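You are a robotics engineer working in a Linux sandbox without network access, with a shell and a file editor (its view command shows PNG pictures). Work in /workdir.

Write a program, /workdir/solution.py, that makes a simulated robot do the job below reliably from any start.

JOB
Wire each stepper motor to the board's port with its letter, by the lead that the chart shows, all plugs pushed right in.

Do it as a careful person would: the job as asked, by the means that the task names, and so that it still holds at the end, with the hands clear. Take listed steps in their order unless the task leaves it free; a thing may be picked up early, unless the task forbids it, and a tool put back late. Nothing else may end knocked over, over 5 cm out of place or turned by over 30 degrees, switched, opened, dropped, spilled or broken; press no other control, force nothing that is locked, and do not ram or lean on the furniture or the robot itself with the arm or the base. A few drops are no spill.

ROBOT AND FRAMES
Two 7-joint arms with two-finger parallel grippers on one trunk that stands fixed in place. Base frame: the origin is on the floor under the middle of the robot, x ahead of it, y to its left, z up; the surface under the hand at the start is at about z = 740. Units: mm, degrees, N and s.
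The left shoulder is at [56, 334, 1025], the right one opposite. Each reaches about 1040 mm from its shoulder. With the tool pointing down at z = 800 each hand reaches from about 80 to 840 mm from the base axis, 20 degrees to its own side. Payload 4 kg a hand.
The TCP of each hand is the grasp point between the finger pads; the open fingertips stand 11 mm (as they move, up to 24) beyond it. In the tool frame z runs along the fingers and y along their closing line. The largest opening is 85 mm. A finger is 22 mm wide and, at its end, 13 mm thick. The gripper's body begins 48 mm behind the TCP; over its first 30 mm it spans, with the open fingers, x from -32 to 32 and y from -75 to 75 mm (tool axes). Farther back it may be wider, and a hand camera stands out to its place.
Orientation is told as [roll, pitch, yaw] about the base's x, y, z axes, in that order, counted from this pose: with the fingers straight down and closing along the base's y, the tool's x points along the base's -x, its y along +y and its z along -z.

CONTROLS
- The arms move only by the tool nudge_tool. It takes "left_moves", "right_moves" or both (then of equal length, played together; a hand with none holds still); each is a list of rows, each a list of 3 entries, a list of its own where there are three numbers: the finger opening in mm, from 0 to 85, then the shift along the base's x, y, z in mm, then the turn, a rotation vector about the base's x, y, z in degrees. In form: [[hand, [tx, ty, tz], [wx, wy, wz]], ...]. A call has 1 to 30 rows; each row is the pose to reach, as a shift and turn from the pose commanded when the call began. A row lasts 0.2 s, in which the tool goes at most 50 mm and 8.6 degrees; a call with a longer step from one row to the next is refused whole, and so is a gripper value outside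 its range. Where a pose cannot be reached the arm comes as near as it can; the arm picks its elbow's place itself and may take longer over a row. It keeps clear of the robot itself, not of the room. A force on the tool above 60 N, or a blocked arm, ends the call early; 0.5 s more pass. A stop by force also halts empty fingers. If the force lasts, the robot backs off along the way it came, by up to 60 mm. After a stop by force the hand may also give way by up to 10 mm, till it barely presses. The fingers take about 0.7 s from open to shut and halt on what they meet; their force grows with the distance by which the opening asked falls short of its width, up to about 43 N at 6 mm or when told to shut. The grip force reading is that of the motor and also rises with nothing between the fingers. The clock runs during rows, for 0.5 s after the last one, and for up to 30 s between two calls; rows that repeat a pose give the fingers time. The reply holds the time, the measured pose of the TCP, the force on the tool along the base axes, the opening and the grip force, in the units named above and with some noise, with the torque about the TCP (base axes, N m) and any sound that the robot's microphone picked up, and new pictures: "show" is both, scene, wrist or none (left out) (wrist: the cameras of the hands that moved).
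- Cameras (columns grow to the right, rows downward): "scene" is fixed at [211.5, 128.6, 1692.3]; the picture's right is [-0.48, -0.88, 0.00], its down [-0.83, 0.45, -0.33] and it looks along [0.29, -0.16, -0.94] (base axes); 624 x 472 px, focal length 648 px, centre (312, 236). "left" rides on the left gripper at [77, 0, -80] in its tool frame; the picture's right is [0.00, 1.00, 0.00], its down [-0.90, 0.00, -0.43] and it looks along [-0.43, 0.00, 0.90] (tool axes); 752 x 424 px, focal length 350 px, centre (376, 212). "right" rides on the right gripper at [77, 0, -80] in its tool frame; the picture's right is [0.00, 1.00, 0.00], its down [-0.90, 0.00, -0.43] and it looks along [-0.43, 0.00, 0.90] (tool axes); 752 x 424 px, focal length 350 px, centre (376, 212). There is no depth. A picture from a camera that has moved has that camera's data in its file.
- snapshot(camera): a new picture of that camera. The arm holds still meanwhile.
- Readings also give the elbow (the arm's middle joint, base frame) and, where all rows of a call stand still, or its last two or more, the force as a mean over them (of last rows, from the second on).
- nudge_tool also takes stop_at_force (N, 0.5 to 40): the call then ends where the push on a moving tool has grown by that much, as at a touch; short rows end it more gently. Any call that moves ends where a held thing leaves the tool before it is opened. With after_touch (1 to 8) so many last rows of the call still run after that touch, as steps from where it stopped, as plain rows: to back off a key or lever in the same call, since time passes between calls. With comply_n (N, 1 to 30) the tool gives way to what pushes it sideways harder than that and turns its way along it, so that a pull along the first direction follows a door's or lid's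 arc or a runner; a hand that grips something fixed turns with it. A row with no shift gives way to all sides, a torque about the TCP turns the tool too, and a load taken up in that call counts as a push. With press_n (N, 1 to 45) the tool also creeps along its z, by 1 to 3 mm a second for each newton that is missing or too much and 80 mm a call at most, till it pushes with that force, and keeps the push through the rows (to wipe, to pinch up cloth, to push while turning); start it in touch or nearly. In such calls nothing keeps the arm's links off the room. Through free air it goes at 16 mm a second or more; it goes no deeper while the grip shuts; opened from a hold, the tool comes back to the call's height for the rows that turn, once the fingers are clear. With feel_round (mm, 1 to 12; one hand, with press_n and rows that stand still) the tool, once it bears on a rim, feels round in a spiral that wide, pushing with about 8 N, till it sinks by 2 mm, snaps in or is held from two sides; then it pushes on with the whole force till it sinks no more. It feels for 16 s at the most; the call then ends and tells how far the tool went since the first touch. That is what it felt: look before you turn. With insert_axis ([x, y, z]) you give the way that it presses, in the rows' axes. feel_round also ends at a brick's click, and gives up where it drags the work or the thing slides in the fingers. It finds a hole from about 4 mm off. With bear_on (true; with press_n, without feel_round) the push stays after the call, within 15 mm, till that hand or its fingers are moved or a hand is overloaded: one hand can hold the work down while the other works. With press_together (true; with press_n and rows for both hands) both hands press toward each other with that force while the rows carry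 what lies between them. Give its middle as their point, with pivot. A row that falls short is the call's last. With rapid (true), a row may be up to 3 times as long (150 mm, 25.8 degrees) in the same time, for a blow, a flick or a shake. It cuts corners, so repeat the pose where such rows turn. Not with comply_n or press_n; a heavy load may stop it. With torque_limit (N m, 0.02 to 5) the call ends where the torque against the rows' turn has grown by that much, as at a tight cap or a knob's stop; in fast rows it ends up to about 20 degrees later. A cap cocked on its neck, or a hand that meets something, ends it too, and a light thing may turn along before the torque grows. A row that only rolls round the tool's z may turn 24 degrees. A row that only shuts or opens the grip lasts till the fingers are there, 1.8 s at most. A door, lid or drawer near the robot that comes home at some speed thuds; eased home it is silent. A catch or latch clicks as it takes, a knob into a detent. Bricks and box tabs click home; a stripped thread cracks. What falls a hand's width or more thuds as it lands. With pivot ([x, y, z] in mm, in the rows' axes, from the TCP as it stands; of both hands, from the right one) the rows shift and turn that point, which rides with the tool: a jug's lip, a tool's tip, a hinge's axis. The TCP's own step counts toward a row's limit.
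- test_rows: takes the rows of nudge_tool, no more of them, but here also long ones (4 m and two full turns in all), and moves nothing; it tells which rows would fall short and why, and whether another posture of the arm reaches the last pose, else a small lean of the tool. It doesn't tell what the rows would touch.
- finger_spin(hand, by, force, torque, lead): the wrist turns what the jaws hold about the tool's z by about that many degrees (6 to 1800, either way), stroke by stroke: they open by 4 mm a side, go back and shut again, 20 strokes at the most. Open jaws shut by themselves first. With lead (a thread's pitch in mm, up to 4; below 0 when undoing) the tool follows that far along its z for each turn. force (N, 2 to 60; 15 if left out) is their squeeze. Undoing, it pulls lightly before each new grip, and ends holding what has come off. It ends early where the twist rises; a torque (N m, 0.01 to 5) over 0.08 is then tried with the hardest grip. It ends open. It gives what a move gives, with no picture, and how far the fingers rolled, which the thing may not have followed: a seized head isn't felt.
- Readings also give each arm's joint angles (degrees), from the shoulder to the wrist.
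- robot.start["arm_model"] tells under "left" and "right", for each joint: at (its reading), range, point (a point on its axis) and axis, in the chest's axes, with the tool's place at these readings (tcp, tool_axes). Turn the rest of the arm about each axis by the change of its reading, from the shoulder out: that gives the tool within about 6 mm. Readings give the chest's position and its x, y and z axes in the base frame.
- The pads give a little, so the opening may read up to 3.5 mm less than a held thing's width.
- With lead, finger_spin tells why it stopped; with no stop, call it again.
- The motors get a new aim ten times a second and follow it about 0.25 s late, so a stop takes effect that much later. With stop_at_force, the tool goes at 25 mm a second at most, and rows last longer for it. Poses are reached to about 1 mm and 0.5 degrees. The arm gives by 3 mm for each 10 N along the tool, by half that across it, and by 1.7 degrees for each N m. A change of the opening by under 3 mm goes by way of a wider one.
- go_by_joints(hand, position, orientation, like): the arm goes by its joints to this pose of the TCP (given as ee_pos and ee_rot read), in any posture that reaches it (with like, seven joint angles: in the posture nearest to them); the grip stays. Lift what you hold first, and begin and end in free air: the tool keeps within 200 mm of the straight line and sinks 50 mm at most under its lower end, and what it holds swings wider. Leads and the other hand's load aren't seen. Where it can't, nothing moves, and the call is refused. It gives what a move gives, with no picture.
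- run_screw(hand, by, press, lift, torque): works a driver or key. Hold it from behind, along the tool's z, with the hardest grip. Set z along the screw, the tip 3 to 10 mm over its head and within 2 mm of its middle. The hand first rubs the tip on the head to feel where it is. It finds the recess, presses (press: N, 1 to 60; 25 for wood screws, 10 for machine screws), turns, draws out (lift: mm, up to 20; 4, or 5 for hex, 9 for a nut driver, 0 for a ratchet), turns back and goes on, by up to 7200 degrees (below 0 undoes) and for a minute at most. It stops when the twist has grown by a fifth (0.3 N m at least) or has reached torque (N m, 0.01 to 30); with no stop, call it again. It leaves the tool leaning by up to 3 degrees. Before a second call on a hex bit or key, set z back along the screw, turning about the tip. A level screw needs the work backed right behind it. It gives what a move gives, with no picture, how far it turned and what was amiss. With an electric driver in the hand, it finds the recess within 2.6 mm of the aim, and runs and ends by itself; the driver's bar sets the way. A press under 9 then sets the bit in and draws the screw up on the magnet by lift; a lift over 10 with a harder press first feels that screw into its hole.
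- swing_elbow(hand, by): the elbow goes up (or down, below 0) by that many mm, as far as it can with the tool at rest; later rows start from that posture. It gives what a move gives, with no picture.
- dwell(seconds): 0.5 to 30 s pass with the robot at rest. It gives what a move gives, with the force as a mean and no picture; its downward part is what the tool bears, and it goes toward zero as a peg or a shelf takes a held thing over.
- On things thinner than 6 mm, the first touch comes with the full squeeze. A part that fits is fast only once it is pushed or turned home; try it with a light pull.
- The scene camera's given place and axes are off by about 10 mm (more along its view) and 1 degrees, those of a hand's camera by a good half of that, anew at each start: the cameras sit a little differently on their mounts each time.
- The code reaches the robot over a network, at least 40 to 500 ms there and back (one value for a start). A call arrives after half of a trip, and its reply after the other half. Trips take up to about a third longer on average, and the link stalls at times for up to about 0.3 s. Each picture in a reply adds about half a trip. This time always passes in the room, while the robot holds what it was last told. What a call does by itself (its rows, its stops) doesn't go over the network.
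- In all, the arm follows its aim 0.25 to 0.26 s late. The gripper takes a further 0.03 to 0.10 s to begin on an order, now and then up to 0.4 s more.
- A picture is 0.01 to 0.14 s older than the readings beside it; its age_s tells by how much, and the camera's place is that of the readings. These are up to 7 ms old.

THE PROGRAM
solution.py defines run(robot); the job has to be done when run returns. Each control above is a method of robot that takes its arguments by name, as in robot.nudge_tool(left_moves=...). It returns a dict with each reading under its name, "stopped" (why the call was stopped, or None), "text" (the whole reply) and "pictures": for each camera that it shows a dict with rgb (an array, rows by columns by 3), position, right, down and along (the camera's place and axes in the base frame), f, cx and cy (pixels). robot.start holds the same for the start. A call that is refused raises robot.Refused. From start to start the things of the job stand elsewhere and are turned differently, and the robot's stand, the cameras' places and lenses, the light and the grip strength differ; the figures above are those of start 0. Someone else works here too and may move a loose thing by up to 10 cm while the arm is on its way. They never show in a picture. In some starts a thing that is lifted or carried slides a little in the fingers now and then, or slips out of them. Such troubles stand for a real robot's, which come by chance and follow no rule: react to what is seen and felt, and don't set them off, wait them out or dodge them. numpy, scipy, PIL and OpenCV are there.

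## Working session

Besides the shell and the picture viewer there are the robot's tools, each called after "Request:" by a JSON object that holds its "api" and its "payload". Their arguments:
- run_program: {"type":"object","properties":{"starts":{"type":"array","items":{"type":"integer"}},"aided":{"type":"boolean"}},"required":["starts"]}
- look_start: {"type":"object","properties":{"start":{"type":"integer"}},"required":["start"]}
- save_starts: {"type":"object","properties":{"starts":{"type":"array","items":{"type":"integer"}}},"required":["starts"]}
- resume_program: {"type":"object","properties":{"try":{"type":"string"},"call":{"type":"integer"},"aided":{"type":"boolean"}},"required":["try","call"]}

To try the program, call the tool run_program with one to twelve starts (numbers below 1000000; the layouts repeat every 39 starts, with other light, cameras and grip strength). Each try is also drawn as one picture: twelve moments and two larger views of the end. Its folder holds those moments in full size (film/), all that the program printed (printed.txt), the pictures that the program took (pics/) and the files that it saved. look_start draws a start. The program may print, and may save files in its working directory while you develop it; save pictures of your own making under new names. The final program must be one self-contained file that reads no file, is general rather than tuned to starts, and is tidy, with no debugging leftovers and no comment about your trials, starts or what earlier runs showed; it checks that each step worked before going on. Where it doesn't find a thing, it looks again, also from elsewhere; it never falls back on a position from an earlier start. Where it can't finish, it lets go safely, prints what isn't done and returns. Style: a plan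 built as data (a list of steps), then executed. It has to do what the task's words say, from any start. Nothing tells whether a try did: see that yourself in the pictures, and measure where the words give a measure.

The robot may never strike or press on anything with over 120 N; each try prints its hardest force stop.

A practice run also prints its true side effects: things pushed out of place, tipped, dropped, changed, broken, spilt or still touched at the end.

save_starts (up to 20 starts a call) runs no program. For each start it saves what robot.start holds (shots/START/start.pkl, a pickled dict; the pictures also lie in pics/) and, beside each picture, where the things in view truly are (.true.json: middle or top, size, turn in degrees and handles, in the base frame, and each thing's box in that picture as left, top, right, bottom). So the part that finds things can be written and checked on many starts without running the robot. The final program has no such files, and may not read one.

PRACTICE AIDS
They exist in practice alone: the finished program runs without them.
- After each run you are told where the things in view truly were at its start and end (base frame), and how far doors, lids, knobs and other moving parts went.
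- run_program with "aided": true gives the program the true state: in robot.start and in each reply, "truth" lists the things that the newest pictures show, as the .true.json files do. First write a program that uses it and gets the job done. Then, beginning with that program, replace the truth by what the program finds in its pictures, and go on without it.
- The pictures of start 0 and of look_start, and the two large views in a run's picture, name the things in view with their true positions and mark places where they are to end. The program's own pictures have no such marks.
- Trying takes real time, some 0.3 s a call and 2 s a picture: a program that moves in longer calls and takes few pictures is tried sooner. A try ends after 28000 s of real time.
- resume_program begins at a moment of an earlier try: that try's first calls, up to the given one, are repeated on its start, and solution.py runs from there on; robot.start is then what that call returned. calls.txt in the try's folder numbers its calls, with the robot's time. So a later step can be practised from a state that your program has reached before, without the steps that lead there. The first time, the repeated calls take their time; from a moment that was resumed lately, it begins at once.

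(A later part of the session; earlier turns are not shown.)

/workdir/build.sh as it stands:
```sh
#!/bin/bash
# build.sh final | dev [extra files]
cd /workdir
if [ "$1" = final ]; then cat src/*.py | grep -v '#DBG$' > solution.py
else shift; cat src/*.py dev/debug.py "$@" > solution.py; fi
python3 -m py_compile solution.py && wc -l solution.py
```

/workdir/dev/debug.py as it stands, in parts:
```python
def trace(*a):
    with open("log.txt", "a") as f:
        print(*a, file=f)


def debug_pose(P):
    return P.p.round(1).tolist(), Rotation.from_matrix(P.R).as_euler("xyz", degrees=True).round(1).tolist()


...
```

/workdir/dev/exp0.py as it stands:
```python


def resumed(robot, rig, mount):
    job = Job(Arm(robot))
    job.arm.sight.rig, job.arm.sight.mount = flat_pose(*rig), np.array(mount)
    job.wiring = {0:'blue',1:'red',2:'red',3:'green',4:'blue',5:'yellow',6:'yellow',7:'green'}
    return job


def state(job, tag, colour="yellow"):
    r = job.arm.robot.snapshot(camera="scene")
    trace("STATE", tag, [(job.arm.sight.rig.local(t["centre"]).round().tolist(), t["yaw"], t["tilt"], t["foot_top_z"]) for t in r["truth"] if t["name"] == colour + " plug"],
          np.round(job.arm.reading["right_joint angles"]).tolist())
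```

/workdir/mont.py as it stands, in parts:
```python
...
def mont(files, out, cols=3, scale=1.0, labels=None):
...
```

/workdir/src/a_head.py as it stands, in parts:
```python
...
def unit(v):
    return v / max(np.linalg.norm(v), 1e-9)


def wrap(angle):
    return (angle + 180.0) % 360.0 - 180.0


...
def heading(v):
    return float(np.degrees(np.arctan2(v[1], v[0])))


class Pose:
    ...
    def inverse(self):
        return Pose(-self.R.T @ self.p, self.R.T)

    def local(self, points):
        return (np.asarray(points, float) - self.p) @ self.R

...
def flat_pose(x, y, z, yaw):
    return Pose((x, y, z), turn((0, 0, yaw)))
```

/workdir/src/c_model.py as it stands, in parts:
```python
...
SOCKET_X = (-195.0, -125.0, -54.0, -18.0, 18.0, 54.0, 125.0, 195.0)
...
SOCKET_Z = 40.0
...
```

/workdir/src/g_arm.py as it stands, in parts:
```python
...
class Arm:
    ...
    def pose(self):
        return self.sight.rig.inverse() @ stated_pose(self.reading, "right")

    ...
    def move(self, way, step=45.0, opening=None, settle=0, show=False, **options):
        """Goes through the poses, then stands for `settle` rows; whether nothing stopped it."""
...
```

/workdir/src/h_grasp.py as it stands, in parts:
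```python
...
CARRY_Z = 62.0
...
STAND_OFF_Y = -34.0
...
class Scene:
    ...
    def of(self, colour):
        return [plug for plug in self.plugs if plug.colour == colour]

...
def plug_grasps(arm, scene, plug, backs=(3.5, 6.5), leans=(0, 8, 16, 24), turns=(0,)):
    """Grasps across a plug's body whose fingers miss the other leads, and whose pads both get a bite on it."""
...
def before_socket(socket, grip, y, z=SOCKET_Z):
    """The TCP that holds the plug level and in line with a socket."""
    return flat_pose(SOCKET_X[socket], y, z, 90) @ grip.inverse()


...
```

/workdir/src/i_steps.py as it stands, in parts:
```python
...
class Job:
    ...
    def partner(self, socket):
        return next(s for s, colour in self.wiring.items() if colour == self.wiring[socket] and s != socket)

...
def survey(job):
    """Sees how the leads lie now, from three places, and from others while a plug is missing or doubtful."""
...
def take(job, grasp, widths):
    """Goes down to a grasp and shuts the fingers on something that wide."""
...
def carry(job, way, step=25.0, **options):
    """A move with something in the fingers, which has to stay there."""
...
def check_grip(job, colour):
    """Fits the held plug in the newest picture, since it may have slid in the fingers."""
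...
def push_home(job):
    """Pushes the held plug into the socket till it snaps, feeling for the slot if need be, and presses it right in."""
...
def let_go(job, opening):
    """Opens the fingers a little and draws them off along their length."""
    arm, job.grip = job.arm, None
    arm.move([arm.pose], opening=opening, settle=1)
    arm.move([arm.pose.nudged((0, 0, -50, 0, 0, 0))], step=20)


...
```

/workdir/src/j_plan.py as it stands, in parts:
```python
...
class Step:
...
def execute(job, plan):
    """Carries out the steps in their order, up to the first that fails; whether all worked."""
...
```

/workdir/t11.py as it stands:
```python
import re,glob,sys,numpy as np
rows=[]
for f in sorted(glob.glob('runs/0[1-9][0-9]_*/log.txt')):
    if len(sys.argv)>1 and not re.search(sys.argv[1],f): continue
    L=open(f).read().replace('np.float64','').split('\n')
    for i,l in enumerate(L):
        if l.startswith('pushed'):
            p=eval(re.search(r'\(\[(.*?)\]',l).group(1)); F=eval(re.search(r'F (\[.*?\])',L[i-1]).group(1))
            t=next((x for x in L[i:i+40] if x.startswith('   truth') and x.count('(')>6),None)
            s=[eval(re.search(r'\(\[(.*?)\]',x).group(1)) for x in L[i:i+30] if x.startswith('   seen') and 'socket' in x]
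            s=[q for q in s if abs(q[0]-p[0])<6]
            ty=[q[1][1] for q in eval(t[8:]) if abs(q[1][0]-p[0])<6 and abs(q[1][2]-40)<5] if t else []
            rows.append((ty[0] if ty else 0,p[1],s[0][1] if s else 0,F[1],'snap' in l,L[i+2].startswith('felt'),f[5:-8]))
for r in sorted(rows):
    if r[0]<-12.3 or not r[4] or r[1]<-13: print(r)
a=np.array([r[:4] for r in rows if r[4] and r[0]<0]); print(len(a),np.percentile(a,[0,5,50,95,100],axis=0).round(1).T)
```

```bash
cd /workdir && grep -E " (118.8|206.6) s" runs/014_start44/calls.txt runs/014_start74/calls.txt; grep -B12 "STEP connect (0" runs/014_start74/log.txt | grep seen | cut -c1-90; cat > dev/exp1.py <<'E'


def holding(job, point, yaw):
    return flat_pose(*point, yaw) @ job.grip.inverse()


def show(job, tag, colour):
    r = job.arm.robot.snapshot(camera="scene")
    trace("STATE", tag, "F", np.round(job.arm.reading["right_ft_force"], 1).tolist(), "held", debug_pose(job.arm.pose @ job.grip)[0] if job.grip else None,
          [(t["name"][0], job.arm.sight.rig.local(t["centre"]).round().astype(int).tolist(), t.get("yaw"), t.get("tilt")) for t in r["truth"] if t["name"] == colour + " plug"], job.arm.sounds)


def run(robot):
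    job = resumed(robot, (575.36, -19.13, 740, -44.97), [-7.9, 3.31, -2.8, -0.14, 0.21, -0.07])
    arm = job.arm
    for colour, socket, target in (("blue", 0, (50, -215)), ("green", 7, (-60, -200))):
        survey(job)
        plug = min(job.scene.of(colour), key=lambda p: p.pose.p[1])
        grasp = next(plug_grasps(arm, job.scene, plug))
        take(job, grasp, (13.9, 17))
        x, y, _ = plug.pose.p
        yaw = plug.yaw
        arm.move([holding(job, (x, y, 62), yaw)], step=25); show(job, "62", colour)
        for h in (130, 200, 260, 310, 350):
            arm.move([holding(job, (x, -205, h), yaw)], step=20, settle=2, show=h in (260, 350)); show(job, h, colour)
        anchor = np.array([SOCKET_X[socket], -66.0])
        u = unit(np.array(target) - anchor)
        yaw = wrap(heading(-u) - 90) + 90
        for d, h in ((190, 350), (170, 290), (120, 230), (60, 160), (20, 100), (0, 62)):
            arm.move([holding(job, (*(anchor + d * u), h), yaw)], step=20, settle=2); show(job, (d, h), colour)
        carry(job, [before_socket(socket, job.grip, y, z) for y, z in ((-66, CARRY_Z), (-46, 54), (STAND_OFF_Y, SOCKET_Z))], settle=2, show=True)
        check_grip(job, colour)
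        for y in (-28.0, -23.0):
            carry(job, [before_socket(socket, job.grip, y)], step=10)
        push_home(job)
        let_go(job, 24)
        survey(job); show(job, "end", colour)
        execute(job, [Step(connect, (job.partner(socket),))])
    survey(job)
E
./build.sh dev dev/exp0.py dev/exp1.py
```

```text
runs/014_start44/calls.txt:42 118.8 s nudge_tool
runs/014_start74/calls.txt:82 206.6 s nudge_tool
   seen red ([-125.1, -11.5, 40.0], [0.7, -0.7, 89.6]) 1.67 socket 1
   seen red ([-54.1, -11.2, 40.0], [-0.3, -0.9, 89.6]) 1.66 socket 2
   seen green ([196.0, -220.5, 4.9], [0.6, -0.9, -1.7]) 1.77 
   seen green ([-170.5, -211.4, 5.5], [0.9, -1.2, 178.7]) 1.75 
   seen blue ([-151.3, -169.6, 6.6], [-3.7, 4.4, -123.7]) 1.78 
   seen blue ([170.7, -62.3, 6.1], [3.6, -1.1, 20.2]) 1.76 
   seen yellow ([125.1, -11.4, 40.0], [-0.8, -0.4, 90.2]) 1.7 socket 6
   seen yellow ([54.0, -11.4, 40.0], [-0.3, -0.7, 90.3]) 1.67 socket 5
1609 solution.py
```

Request:
{"api": "resume_program", "payload": {"try": "014_start74", "call": 82, "aided": true}}

```text
start 74: the program ran to its end; ended at 376 s after 100 calls; force stops 0; side effects: none; picture: runs/015_start74/film.png
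truly, at the start (base frame, mm): green motor lead middle [432.0, -181.0, 743.0]; green plug middle [306.0, -49.0, 746.0], turned 44.0 degrees; green plug middle [557.0, -313.0, 746.0], turned -136.0 degrees; red motor lead middle [578.0, -143.0, 744.0]; red plug middle [509.0, 24.0, 747.0], turned 17.0 degrees; red plug middle [670.0, -300.0, 746.0], turned -147.0 degrees; yellow motor lead middle [464.0, -19.0, 743.0]; yellow plug middle [358.0, 128.0, 746.0], turned 41.0 degrees; yellow plug middle [568.0, -169.0, 746.0], turned -142.0 degrees; blue motor lead middle [517.0, -68.0, 744.0]; blue plug middle [348.0, -21.0, 747.0], turned 93.0 degrees; blue plug middle [655.0, -180.0, 746.0], turned -139.0 degrees; wiring chart middle [716.0, 158.0, 873.0], turned -45.0 degrees
truly, at the end (base frame, mm): green motor lead middle [581.0, -288.0, 744.0]; green plug middle [499.0, -369.0, 637.0], turned 146.0 degrees; green plug middle [704.0, -166.0, 780.0], turned -45.0 degrees; red motor lead middle [458.0, -39.0, 759.0]; red plug middle [478.0, 60.0, 780.0], turned -45.0 degrees; red plug middle [528.0, 10.0, 780.0], turned -44.0 degrees; yellow motor lead middle [552.0, -92.0, 771.0]; yellow plug middle [604.0, -66.0, 780.0], turned -46.0 degrees; yellow plug middle [655.0, -116.0, 780.0], turned -45.0 degrees; blue motor lead middle [443.0, -14.0, 760.0]; blue plug middle [428.0, 110.0, 780.0], turned -45.0 degrees; blue plug middle [579.0, -41.0, 780.0], turned -45.0 degrees; printed robot hand middle [818.0, -343.0, 818.0], turned -45.0 degrees; little finger link middle [893.0, -497.0, 795.0], turned to 85.0 degrees (shut 0.0, open 95.0); printed little finger middle [905.0, -485.0, 780.0], turned -45.0 degrees; little finger tip middle [881.0, -512.0,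 782.0], turned to 85.0 degrees (shut 0.0, open 95.0)
truly, parts that move: little finger link turns from 0 (shut) to 95 (open) degrees: 85 at the start, 85 to 85 on the way, 85 at the end; little finger tip turns from 0 (shut) to 95 (open) degrees: 85 at the start, 85 to 85 on the way, 85 at the end
```

```bash
cd /workdir && grep -E "^STATE|SETBACK|^pushed|^seated|^in hand|seen (blue|green)" runs/015_start74/log.txt | sed "s/np.float64//g; s/, /,/g; s/'//g" | cut -c1-190; python3 - <<'E'
import sys,glob,cv2
sys.path.insert(0,'/workdir')
from mont import mont
fs=sorted(glob.glob('/workdir/runs/015_start74/pics/*scene.png')); print(len(fs))
fs=fs[-26:]
mont([cv2.imread(fs[k])[40:440,20:460] for k in (0,2,4,5,7,9,11,12,18,20,22,24)],'/workdir/v/a.png',4,0.8)
E
```

```text
   seen green ([196.2,-220.3,5.0],[0.1,-1.5,-1.7]) 1.77 
   seen green ([-170.7,-210.9,5.4],[-0.9,-1.4,178.6]) 1.76 
   seen blue ([-152.1,-168.3,6.2],[-4.2,4.0,-123.7]) 1.78 
   seen blue ([170.7,-62.1,5.8],[3.6,-1.5,20.3]) 1.77 
STATE 62 F [0.4,1.2,-0.5] held [-151.2,-168.2,63.4] [(b,[-152,-168,64],100.0,84),(b,[169,-65,6],-119.0,90)] []
STATE 130 F [0.1,-0.8,-0.7] held [-150.9,-205.6,130.1] [(b,[-150,-205,131],99.0,84),(b,[142,-72,9],-129.0,76)] []
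STATE 200 F [1.2,1.0,-0.4] held [-151.7,-204.1,200.3] [(b,[-152,-204,201],99.0,84),(b,[103,-68,12],-127.0,61)] []
STATE 260 F [0.7,0.2,-0.5] held [-150.9,-205.1,259.6] [(b,[-150,-205,261],99.0,84),(b,[54,-62,17],-104.0,42)] []
STATE 310 F [0.5,0.5,-1.4] held [-150.4,-206.5,310.0] [(b,[-150,-207,311],99.0,84),(b,[23,-76,37],-102.0,36)] []
STATE 350 F [0.8,0.7,-0.8] held [-150.8,-203.6,349.8] [(b,[-150,-204,351],100.0,84),(b,[10,-82,66],-29.0,51)] []
STATE (190,350) F [1.3,0.6,-0.8] held [-33.0,-165.0,349.6] [(b,[-32,-165,351],14.0,84),(b,[3,-89,38],-94.0,24)] []
STATE (170,290) F [0.4,0.0,0.1] held [-49.3,-153.9,290.6] [(b,[-49,-154,292],14.0,84),(b,[10,-82,12],-103.0,59)] []
STATE (120,230) F [-0.1,0.5,-0.5] held [-92.7,-128.7,229.7] [(b,[-92,-129,231],14.0,84),(b,[15,-85,9],-124.0,84)] []
STATE (60,160) F [-0.5,-0.5,1.0] held [-143.9,-97.1,161.6] [(b,[-144,-97,163],14.0,84),(b,[17,-107,11],-162.0,82)] []
STATE (20,100) F [0.2,-0.5,-0.1] held [-177.7,-76.3,98.2] [(b,[-177,-76,99],14.0,84),(b,[16,-110,12],-174.0,82)] []
STATE (0,62) F [0.5,0.1,0.0] held [-195.7,-66.5,62.0] [(b,[-196,-67,63],14.0,84),(b,[17,-108,12],-167.0,81)] []
in hand ([0.1,-0.0,0.1],[-0.1,1.6,-0.0]) [0.71] [-3.9 -0.  21. ]
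pushed ([-195.5,-8.8,36.9],[-0.3,0.9,89.9]) [heard: snap]
seated ([-195.5,-8.6,37.0],[-0.2,1.3,89.9]) [heard: snap]
   seen green ([195.8,-220.6,5.7],[-1.1,-1.6,-1.6]) 1.77 
   seen green ([-170.5,-211.2,5.5],[0.2,-1.0,178.9]) 1.76 
   seen blue ([21.9,-99.8,8.6],[0.8,13.3,-12.7]) 1.75 
   seen blue ([-195.4,-11.2,40.0],[0.5,-0.7,91.8]) 1.68 socket 0
STATE end F [-0.4,-0.5,0.6] held None [(b,[-196,-13,40],-45.0,91),(b,[22,-100,10],-149.0,74)] [heard: snap]
in hand ([1.1,-0.0,1.0],[0.4,-1.2,-0.0]) [0.57] [-4.2 -0.  22.3]
pushed ([17.9,-11.0,39.4],[-0.0,0.6,89.9]) [heard: snap]
seated ([17.9,-10.9,39.5],[-0.0,1.0,90.1]) [heard: snap]
   seen green ([195.8,-220.5,5.7],[-1.2,-1.1,-1.6]) 1.77 
   seen green ([-170.2,-211.0,5.8],[-0.5,-0.9,178.7]) 1.76 
   seen blue ([17.9,-10.5,40.0],[0.0,-0.7,89.5]) 1.67 socket 4
   seen blue ([-195.3,-11.3,40.0],[0.6,-0.6,91.8]) 1.66 socket 0
STATE 62 F [0.1,-0.3,0.1] held [195.7,-220.8,61.9] [(g,[-162,-212,6],42.0,90),(g,[195,-221,62],-136.0,90)] [heard: snap]
STATE 130 F [0.2,-0.5,-0.2] held [194.8,-204.2,130.6] [(g,[-138,-212,6],46.0,90),(g,[194,-205,131],-136.0,90)] [heard: snap]
STATE 200 F [-0.7,0.0,0.1] held [195.4,-206.7,200.9] [(g,[-102,-211,10],46.0,74),(g,[195,-207,201],-137.0,90)] [heard: snap]
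STATE 260 F [1.1,0.6,-0.6] held [196.0,-203.8,260.9] [(g,[-45,-209,12],47.0,60),(g,[196,-204,261],-136.0,90)] [heard: snap]
STATE 310 F [0.7,0.0,-0.4] held [195.9,-205.4,307.7] [(g,[17,-207,19],47.0,31),(g,[195,-206,308],-136.0,90)] [heard: snap]
STATE 350 F [-0.1,-0.7,-0.7] held [194.7,-205.0,350.2] [(g,[135,-198,26],48.0,7),(g,[195,-205,350],-137.0,90)] [heard: snap]
STATE (190,350) F [0.1,-0.5,0.1] held [27.4,-153.8,348.1] [(g,[12,-196,24],82.0,12),(g,[26,-154,348],-108.0,90)] [heard: snap]
STATE (170,290) F [-0.8,0.1,0.0] held [44.2,-144.3,291.0] [(g,[-14,-203,14],79.0,51),(g,[44,-145,291],-107.0,90)] [heard: snap]
STATE (120,230) F [-1.0,0.0,-0.1] held [88.5,-122.8,231.0] [(g,[-16,-205,12],79.0,62),(g,[88,-123,231],-107.0,90)] [heard: snap]
STATE (60,160) F [0.9,-0.2,0.5] held [142.4,-94.3,159.2] [(g,[-15,-205,12],78.0,61),(g,[142,-94,159],-108.0,90)] [heard: snap]
STATE (20,100) F [-0.6,0.1,-0.5] held [177.4,-75.1,99.7] [(g,[-15,-205,13],78.0,57),(g,[176,-75,100],-108.0,90)] [heard: snap]
STATE (0,62) F [-0.2,-0.3,-1.7] held [195.2,-66.2,63.6] [(g,[-14,-203,14],79.0,52),(g,[195,-67,64],-107.0,90)] [heard: snap]
in hand ([-0.3,-0.0,-0.2],[0.3,-1.4,-0.0]) [0.62] [-3.  -0.  20.3]
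pushed ([195.0,-10.6,38.8],[-0.1,0.6,90.2]) [heard: snap]
seated ([195.1,-10.5,39.0],[0.4,1.5,90.3]) [heard: snap]
   seen green ([195.1,-11.2,40.0],[-0.9,-1.4,89.9]) 1.64 socket 7
   seen green ([185.9,-375.8,6.5],[0.0,0.0,-92.1]) 0.0 
   seen blue ([-195.5,-11.3,40.1],[0.4,-0.6,92.4]) 1.66 socket 0
   seen blue ([17.9,-10.9,40.0],[0.1,-0.9,90.6]) 1.66 socket 4
STATE end F [0.3,0.5,-0.3] held None [(g,[193,-301,-103],146.0,7),(g,[195,-13,40],-45.0,90)] [heard: snap]
26
```

View /workdir/v/a.png

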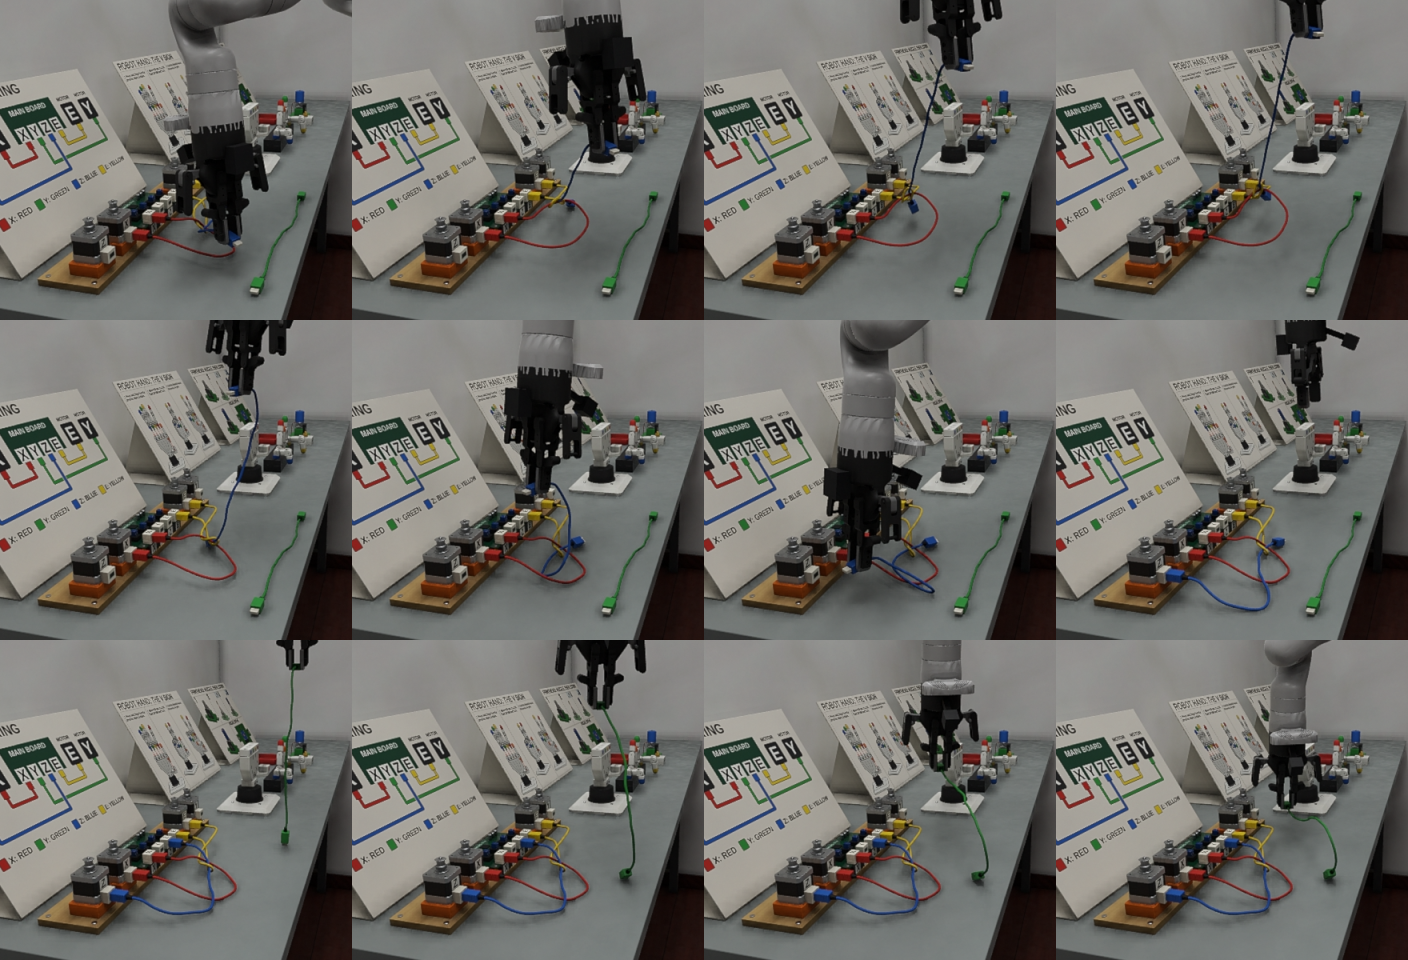

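```bash
cd /workdir
cat > t15.py <<'E'
import re,glob,sys,numpy as np
rows=[]
for f in sorted(glob.glob('runs/0[1-9][0-9]_*/log.txt')):
    if not re.search(sys.argv[1],f): continue
    L=open(f).read().replace('np.float64','').split('\n'); one=[]
    for i,l in enumerate(L):
        if l.startswith('in hand') and L[i-1].startswith('   truth') and L[i+3].startswith('lined'):
            from scipy.spatial.transform import Rotation
            def tool(x):
                t=re.match(r'\s+t\S+ \[(.*?)\] y(\S+) l(\S+) r(\S+)',x); return np.array(eval(t.group(1))),Rotation.from_euler('xyz',(float(t.group(4)),-float(t.group(3)),float(t.group(2))),degrees=True).as_matrix()@np.diag([-1,1,-1.])
            p0,R0=tool(L[i-2]); p1,R1=tool(L[i+2]); T=min(eval(L[i-1][8:]),key=lambda t:np.linalg.norm(t[1]-p0))
            true=p1+R1@R0.T@(np.array(T[1])-p0); est=np.array(eval(re.search(r'\(\[(.*?)\]',L[i+3]).group(1))); ang=eval(re.search(r'\], \[(.*?)\]',L[i+3]).group(1))
            sx=min((-195,-125,-54,-18,18,54,125,195),key=lambda s:abs(s-est[0]))
            miss='snap' not in L[i+5]
            one.append((est[0]-sx,est[2]-40,true[0]-est[0],true[2]-est[2]))
            if miss: print(f[5:-8],sx,'est off',np.round(one[-1][:2],1),'true-est',np.round(one[-1][2:],1),ang,T[2],'|',[x[:60] for x in L[i+5:i+10] if x.startswith(('pushed','felt','seated'))])
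    rows+=one
a=np.array(rows); print(len(a),a.mean(0).round(2),a.std(0).round(2))
E
python3 t15.py '01[024]_' | sed 's/, /,/g'; python3 t11.py 014_ | tail -4; grep -h "^down" runs/014_*/log.txt | tr -d '[]' | awk '{for(i=2;i<=4;i++){s[i]+=$i;q[i]+=$i*$i};n++} END{for(i=2;i<=4;i++) printf "%.2f±%.2f ", s[i]/n, sqrt(q[i]/n-(s[i]/n)^2); print n}'
```

```text
010_start18 -18 est off [-0.6 -0.4] true-est [-0.8  0.1] (0.0,0.1,89.9) -89 | ['pushed ([-16.8,-7.7,40.2],[-0.4,1.8,90.0]) []']
010_start6 54 est off [ 0.3 -0.5] true-est [ 1.5 -1.4] (-0.2,-0.3,89.9) 87 | ['pushed ([54.9,-19.3,38.0],[-0.2,1.0,89.7]) []',"felt ([53.5,-11.3,43.1],[1.7,6.6,90.4]) ['heard: snap']"]
010_start9 125 est off [1. 0.] true-est [-0.   0.3] (-0.1,0.2,89.8) 89 | ['pushed ([125.9,-19.9,40.6],[0.1,0.7,89.8]) []',"felt ([124.9,-12.6,41.3],[1.5,3.9,90.3]) ['heard: snap'"]
012_start21 54 est off [-1.  -0.2] true-est [-0.9 -0.4] (-0.0,0.4,89.8) 93 | ['pushed ([52.9,-20.0,40.0],[0.2,1.2,90.0]) []',"felt ([54.7,-12.6,42.2],[-1.2,8.8,89.8]) ['heard: snap'"]
012_start35 125 est off [-0.2  1.1] true-est [ 0.6 -0.1] (-0.2,0.1,89.6) 89 | ['pushed ([126.6,-19.9,39.8],[-0.1,1.8,89.6]) []',"felt ([124.0,-12.6,42.7],[1.0,10.8,88.9]) ['heard: snap"]
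014_start42 18 est off [-0.9 -0.9] true-est [1.9 0.1] (-0.3,0.0,90.2) 86 | ['pushed ([16.9,-19.3,38.7],[0.0,0.6,90.0]) []',"felt ([16.7,-12.1,42.1],[2.3,7.8,90.5]) ['heard: snap']","seated ([16.8,-12.1,42.1],[2.2,8.6,90.5]) ['heard: snap"]
014_start44 -195 est off [ 0.2 -0.1] true-est [-0.4  0.6] (-0.3,0.2,89.9) 92 | ['pushed ([-195.8,-19.3,39.2],[-0.1,0.9,90.3]) []',"felt ([-193.9,-11.6,41.2],[-0.8,4.7,89.3]) ['heard: sna","seated ([-194.1,-11.7,41.3],[-1.0,5.7,89.3]) ['heard: s"]
014_start61 -54 est off [-0.3  0.3] true-est [-0.9  0.4] (0.0,0.0,90.3) 90 | ['pushed ([-53.4,-16.5,40.7],[-0.3,0.8,90.4]) []',"felt ([-53.6,-12.7,41.9],[3.6,6.4,90.9]) ['heard: snap'","seated ([-53.6,-12.7,42.1],[3.6,7.6,91.0]) ['heard: sna"]
217 [-0.06 -0.01  0.04  0.14] [0.62 0.57 0.36 0.55]
91 [[-13.2 -13.1 -12.4 -11.8 -11.7]
 [-13.6 -12.8 -12.2 -10.6  -8.7]
 [-12.6 -11.8 -11.2 -10.4  -9.9]
 [ -4.5  -4.   -2.3   0.8   4.7]]
0.04±0.56 0.07±0.53 -0.15±0.63 122
```

```bash
cd /workdir; ls; wc -l src/*.py; cat build.sh
```

```text
__pycache__
ba0.py
base.py
build.sh
colstat.py
dev
e1.py
e2.py
e3.py
e4.py
e5.py
e6.py
ed.py
exp_common.py
fitdims.py
fitplug.py
g.py
geo.py
lib.py
mont.py
pairs.pkl
pairs.py
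pics
rigs.pkl
runs
seq.sh
shots
show.sh
solution.py
src
start0
t1.py
t10.py
t11.py
t12.py
t13.py
t14.py
t15.py
t2.py
t3.py
t4.py
t5.py
t6.py
t7.py
t8.py
t9.py
v
v.py
   80 src/a_head.py
  103 src/b_pic.py
  114 src/c_model.py
  127 src/d_fit.py
  166 src/e_leads.py
   87 src/f_read.py
  134 src/g_arm.py
  270 src/h_grasp.py
  282 src/i_steps.py
  151 src/j_plan.py
 1514 total
#!/bin/bash
# build.sh final | dev [extra files]
cd /workdir
if [ "$1" = final ]; then cat src/*.py | grep -v '#DBG$' > solution.py
else shift; cat src/*.py dev/debug.py "$@" > solution.py; fi
python3 -m py_compile solution.py && wc -l solution.py
```

```bash
cd /workdir; cat src/a_head.py src/b_pic.py src/c_model.py
```

```text
"""Wires four stepper motors to the main board with the leads that the chart shows.

Frames: the base frame is the robot's.  The rig frame has its origin on the bench under the middle of the row of
sockets, x along that row to the right, y into the sockets and z up.  A plug's frame has its origin in the middle
of the coloured body, x toward the tip and z through a broad face.  Lengths are in mm, angles in degrees.
"""
import itertools
from collections import Counter
from dataclasses import dataclass, field
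from functools import cached_property, lru_cache

import cv2
import numpy as np
from scipy.optimize import least_squares
from scipy.spatial.transform import Rotation

BENCH_Z = 740.0
UP = np.array([0.0, 0.0, 1.0])


# ---------------------------------------------------------------- geometry

def unit(v):
    return v / max(np.linalg.norm(v), 1e-9)


def wrap(angle):
    return (angle + 180.0) % 360.0 - 180.0


def turn(vector):
    """Rotation matrix of a rotation vector in degrees."""
    return cv2.Rodrigues(np.radians(np.asarray(vector, float)))[0]


def turn_of(matrix):
    return Rotation.from_matrix(matrix).as_rotvec(degrees=True)


def heading(v):
    return float(np.degrees(np.arctan2(v[1], v[0])))


class Pose:
    """A rigid placement: point = R @ local + p."""

    def __init__(self, p=(0, 0, 0), R=None):
        self.p = np.array(p, float)
        self.R = np.eye(3) if R is None else np.array(R, float)

    def __matmul__(self, other):
        return Pose(self.p + self.R @ other.p, self.R @ other.R)

    def __call__(self, points):
        return np.asarray(points, float) @ self.R.T + self.p

    def inverse(self):
        return Pose(-self.R.T @ self.p, self.R.T)

    def local(self, points):
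        return (np.asarray(points, float) - self.p) @ self.R

    def shifted(self, shift):
        return Pose(self.p + shift, self.R)

    def nudged(self, x):
        """Moved by x[:3] and turned by x[3:6] in its own axes."""
        return self @ Pose(x[:3], turn(x[3:6]))

    def toward(self, other, share):
        return Pose(self.p + share * (other.p - self.p), turn(share * turn_of(other.R @ self.R.T)) @ self.R)

    def gap(self, other):
        return float(np.linalg.norm(other.p - self.p)), float(np.linalg.norm(turn_of(other.R @ self.R.T)))


def flat_pose(x, y, z, yaw):
    return Pose((x, y, z), turn((0, 0, yaw)))


# ---------------------------------------------------------------- pictures

@dataclass
class Sight:
    """What ties a camera's pictures to the rig frame: the rig's pose and the error of the camera's mounting."""
    rig: Pose = field(default_factory=lambda: Pose((0, 0, BENCH_Z)))
    mount: np.ndarray = field(default_factory=lambda: np.zeros(6))


class Picture:
    """One picture; its geometry works in the rig frame.  `opening` is that of the fingers in view."""

    def __init__(self, data, sight, opening=None, holding=False):
        self.sight, self.opening, self.holding = sight, opening, holding
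        axes = np.stack([np.asarray(data[k], float) for k in ("right", "down", "along")], 1)
        self.stated = Pose(data["position"], Rotation.from_matrix(axes).as_matrix())
        self.f, self.centre = float(data["f"]), np.array([data["cx"], data["cy"]], float) - 0.5
        self.rgb = cv2.GaussianBlur(balanced(np.asarray(data["rgb"])), (0, 0), 0.7)
        self.size = np.array(self.rgb.shape[1::-1])

    @property
    def pose(self):
        return self.sight.rig.inverse() @ self.stated.nudged(self.sight.mount)

    def project(self, points, pose=None):
        q = (pose or self.pose).local(points)
        return self.centre + self.f * q[..., :2] / np.maximum(q[..., 2:], 1.0)

    def rays(self, pixels, pose=None):
        q = (np.asarray(pixels, float) - self.centre) / self.f
        return np.concatenate([q, np.ones_like(q[..., :1])], -1) @ (pose or self.pose).R.T

    def on_level(self, pixels, z):
        rays, eye = self.rays(pixels), self.pose.p
        return eye + rays * ((z - eye[2]) / np.minimum(rays[..., 2:], -1e-3))

    def inside(self, pixels, margin=3):
        return np.all((pixels >= margin) & (pixels <= self.size - 1 - margin), -1)

    @cached_property
    def masks(self):
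        hue, sat, val = cv2.split(cv2.cvtColor(self.rgb / 255.0, cv2.COLOR_RGB2HSV))
        masks = {
            "red": ((hue > 345) | (hue < 10)) & (sat > 0.45) & (val > 0.3),
            "yellow": (hue > 44) & (hue < 68) & (sat > 0.45) & (val > 0.22),
            "green": (hue > 100) & (hue < 143) & (sat > 0.35) & (val > 0.2),
            "blue": (hue > 205) & (hue < 235) & (sat > 0.42) & (val > 0.22),
            "orange": (hue > 12) & (hue < 28) & (sat > 0.68) & (val > 0.2),
            "wood": (hue > 26) & (hue < 43) & (sat > 0.3) & (sat < 0.7) & (val > 0.2),
            "circuit": (hue > 115) & (hue < 175) & (sat > 0.3) & (val > 0.1) & (val < 0.55),
            "white": (sat < 0.25) & (val > 1.15 * cv2.blur(val, (41, 41))),
            "black": val < 0.3,
        }
        return {name: mask.astype(np.float32) for name, mask in masks.items()}

    @cached_property
    def open_view(self):
        """1 where the picture shows the room, 0 where the hand, or what it holds, may be in the way."""
        view = np.ones(self.rgb.shape[:2], np.float32)
        if self.opening is None:
            return view
        half, tip = self.opening / 2, finger_reach(self.opening)
        parts = [((-12, 12), (half - 1, half + 11), (tip - 40, tip + 2)),
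                 ((-15, 15), (half - 3, half + 20), (tip - 62, tip - 30)),
                 ((-15, 15), (half + 10, half + 36), (tip - 62, tip - 42)),
                 ((-15, 15), (50, 72), (-60, -42))]
        if self.holding:
            parts.append(((-20, 28), (0, half), (tip - 14, tip + 4)))
        camera = CAMERA_IN_TOOL.nudged(self.sight.mount)
        for side, part in itertools.product((-1, 1), parts):
            corners = self.project(np.array(list(itertools.product(*part))) * (1, side, 1), camera)
            cv2.fillConvexPoly(view, cv2.convexHull(np.round(corners).astype(np.int32)), 0.0)
        return view


def balanced(rgb):
    """The picture as floats, scaled so that its greyish parts have no cast and a set brightness."""
    pixels = rgb[: rgb.shape[0] * 2 // 3: 4, ::4].reshape(-1, 3).astype(np.float32)
    high = pixels.max(1)
    greyish = pixels[(high - pixels.min(1) < 0.25 * high) & (high > 55) & (high < 250)]
    grey = np.median(greyish, 0) if len(greyish) > 200 else np.full(3, 140.0)
    return (rgb * (140.0 / grey)).astype(np.float32)


def sample(image, pixels):
    """Bilinear samples of an image at an array of pixels; zero outside it."""
    flat = pixels.reshape(-1, 2)
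    padded = np.zeros((len(flat) // 1024 * 1024 + 1024, 2), np.float32)
    padded[:len(flat)] = np.clip(flat, -9, 9999)
    out = cv2.remap(image, padded.reshape(-1, 1024, 2), None, cv2.INTER_LINEAR, borderMode=cv2.BORDER_CONSTANT)
    return out.reshape((-1,) + image.shape[2:])[:len(flat)].reshape(pixels.shape[:-1] + image.shape[2:])


def evidence(pictures, layers, points, unknown):
    """How much the pictures, one layer each, show at points in space; `unknown` where none sees them."""
    total, weight = 0.02 * unknown, 0.02
    for picture, layer in zip(pictures, layers):
        pixels = picture.project(points)
        seen = sample(picture.open_view, pixels)
        total, weight = total + seen * sample(layer, pixels), weight + seen
    return total / weight


# ---------------------------------------------------------------- shapes of the hand, the rig and the plugs

COLOURS = ("red", "green", "blue", "yellow")
SHADES = {
    "white": (215, 215, 205), "slot": (35, 38, 45), "wood": (185, 145, 90), "orange": (190, 80, 25),
    "steel": (170, 172, 178), "black": (30, 30, 30), "circuit": (35, 85, 60), "bench": (135, 140, 142),
    "red": (195, 55, 50), "green": (65, 160, 75), "blue": (50, 100, 185), "yellow": (225, 200, 50),
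}
SOCKET_X = (-195.0, -125.0, -54.0, -18.0, 18.0, 54.0, 125.0, 195.0)
MOTORS, PORTS = (0, 1, 6, 7), (2, 3, 4, 5)
SOCKET_Z = 40.0
BENCH_CORNER = np.array([-300.0, -257.0])   # its left and its front edge
SEATED_Y = -12.0                # a plug's middle when it is right in
ENTRY_Y = -20.5                 # and when its tip meets the socket's face
PLUG_HALF = np.array([12.0, 7.5, 6.5])
BOOT_END = -21.0
CABLE_RADIUS = 2.0
CABLE_LENGTH = 324.0
WRIST_BEHIND_TCP = 309.5
TOOL_DOWN = np.diag([-1.0, 1.0, -1.0])
CAMERA_IN_TOOL = Pose((77, 0, -80), Rotation.from_matrix([[0, -0.902, -0.431], [1, 0, 0], [0, -0.431, 0.902]]).as_matrix())


class Model:
    """Boxes (low corner, high corner, material, the axes whose edges are fitted) in a thing's own frame."""

    def __init__(self, boxes, spacing=3.0):
        self.low = np.array([b[0] for b in boxes], float)
        self.high = np.array([b[1] for b in boxes], float)
        self.shade = np.array([SHADES[b[2]] for b in boxes], float)
        points, tangents, owners = [], [], []
        for (index, (low, high, _, fitted)), axis in itertools.product(enumerate(boxes), range(3)):
            length = high[axis] - low[axis]
            if "xyz"[axis] not in fitted or length < 3.0:
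                continue
            inset = 0.15 if length < 60 else 0.04
            along = low[axis] + length * np.linspace(inset, 1 - inset, int(np.clip(length / spacing, 3, 30)))
            for point in itertools.product(*[along if k == axis else (low[k], high[k]) for k in range(3)]):
                points.append(point)
                tangents.append(np.eye(3)[axis])
                owners.append(index)
        self.points, self.tangents, self.owners = np.array(points), np.array(tangents), np.array(owners)

    def cast(self, eye, rays):
        """For each ray: how far it goes, the box that it meets (-1 for none) and the axis of the face."""
        inverse = (1.0 / np.where(abs(rays) < 1e-9, 1e-9, rays))[:, None]
        a, b = (self.low - eye) * inverse, (self.high - eye) * inverse
        enter = np.minimum(a, b)
        near = enter.max(-1)
        near = np.where((near < np.maximum(a, b).min(-1)) & (near > 0), near, np.inf)
        box, row = near.argmin(1), np.arange(len(rays))
        return near[row, box], np.where(np.isfinite(near[row, box]), box, -1), enter[row, box].argmax(-1)

    def meets(self, points, margin):
        near = points[np.all((points > self.low.min(0) - margin) & (points < self.high.max(0) + margin), 1), None]
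        return bool(np.any(np.all((near > self.low - margin) & (near < self.high + margin), -1)))


def block(x, half_x, y0, y1, z0, z1, material, fitted=""):
    return (x - half_x, y0, z0), (x + half_x, y1, z1), material, fitted


def rig_boxes():
    boxes = [block(0, 239.5, -1.2, 98.3, -5, 12.3, "wood", "xyz"),
             block(0, 79.9, 3.2, 88.1, 29.5, 31.1, "circuit", "xyz"),
             block(0, 75, 0, 3, 12, 33.3, "black")]
    for index, x in enumerate(SOCKET_X):
        boxes.append(block(x, 6.4, -0.02, 0, SOCKET_Z - 3.13, SOCKET_Z + 3.13, "slot", "xyz"))
        if index in MOTORS:
            boxes += [block(x, 10.54, 0, 14.6, 30.9, 48.3, "white", "xyz"),
                      block(x, 24.5, 10.2, 57.3, 12, 30.2, "orange", "xyz"),
                      block(x, 21, 12, 54, 30, 39, "steel"), block(x, 21, 12, 54, 39, 65, "black"),
                      block(x, 21, 12, 54, 65, 74, "steel"), block(x, 8, 25, 41, 74, 96, "steel"),
                      block(x, 10, 11.9, 12, 48, 67, "white")]
        else:
            boxes += [block(x, 10.54, 0, 15.3, 31.4, 48.9, "white", "xyz"),
                      block(x, 10.2, -0.02, 0, 11, 32.8, "white", "xyz"),
                      block(x, 8, 26, 44, 31, 46, "black")]
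    return boxes


def plug_model(colour, body_edges):
    return Model([((-11.7, -7.2, -6.2), (11.7, 7.2, 6.2), colour, body_edges),
                  ((11.7, -5.5, -2.2), (19.9, 5.5, 2.2), "white", "xyz"),
                  ((BOOT_END, -3.4, -3.4), (-11.7, 3.4, 3.4), "black", ""),
                  ((-45, -3, -3), (BOOT_END, 3, 3), colour, "")], 1.5)


RIG = Model(rig_boxes() + [block(0, 900, -400, 400, -20, 0, "bench")])
PLUGS = {colour: plug_model(colour, "xyz") for colour in COLOURS}
HELD_PLUGS = {colour: plug_model(colour, "y") for colour in COLOURS}    # the pads hide the other edges


def finger_reach(opening):
    """How far the fingertips stand beyond the TCP."""
    return float(np.interp(opening, (15, 20, 30, 40, 50, 70, 85), (24.3, 24.1, 23.6, 22.6, 21.1, 16.4, 11.0)))


@lru_cache
def hand_points(opening):
    """Points on the outside of the hand, its camera and the wrist, in the tool frame."""
    tip, half = finger_reach(opening), opening / 2
    outline = np.array([(-200, 48, 48), (-140, 48, 48), (-85, 70, 40), (-48, max(68, half + 33), 32),
                        (tip - 46, half + 36, 20), (tip - 29, half + 13, 12), (tip - 8, half + 13, 11), (tip, half + 9, 11)])
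    points = []
    for z in np.r_[np.arange(tip, -90, -4.0), np.arange(-95, -200, -15.0)]:
        wide, deep = (np.interp(z, outline[:, 0], outline[:, k]) for k in (1, 2))
        for side, share in itertools.product((-1, 1), np.linspace(-1, 1, 5)):
            points += [(share * min(deep, 14), side * wide, z), (side * deep, share * min(wide, 42), z)]
    points += itertools.product((60, 80, 100), (-20, 0, 20), (-68, -90, -115))
    points += itertools.product((60, 100, 135), (-45, 0, 45), (-150, -200))
    return np.array(points)
```

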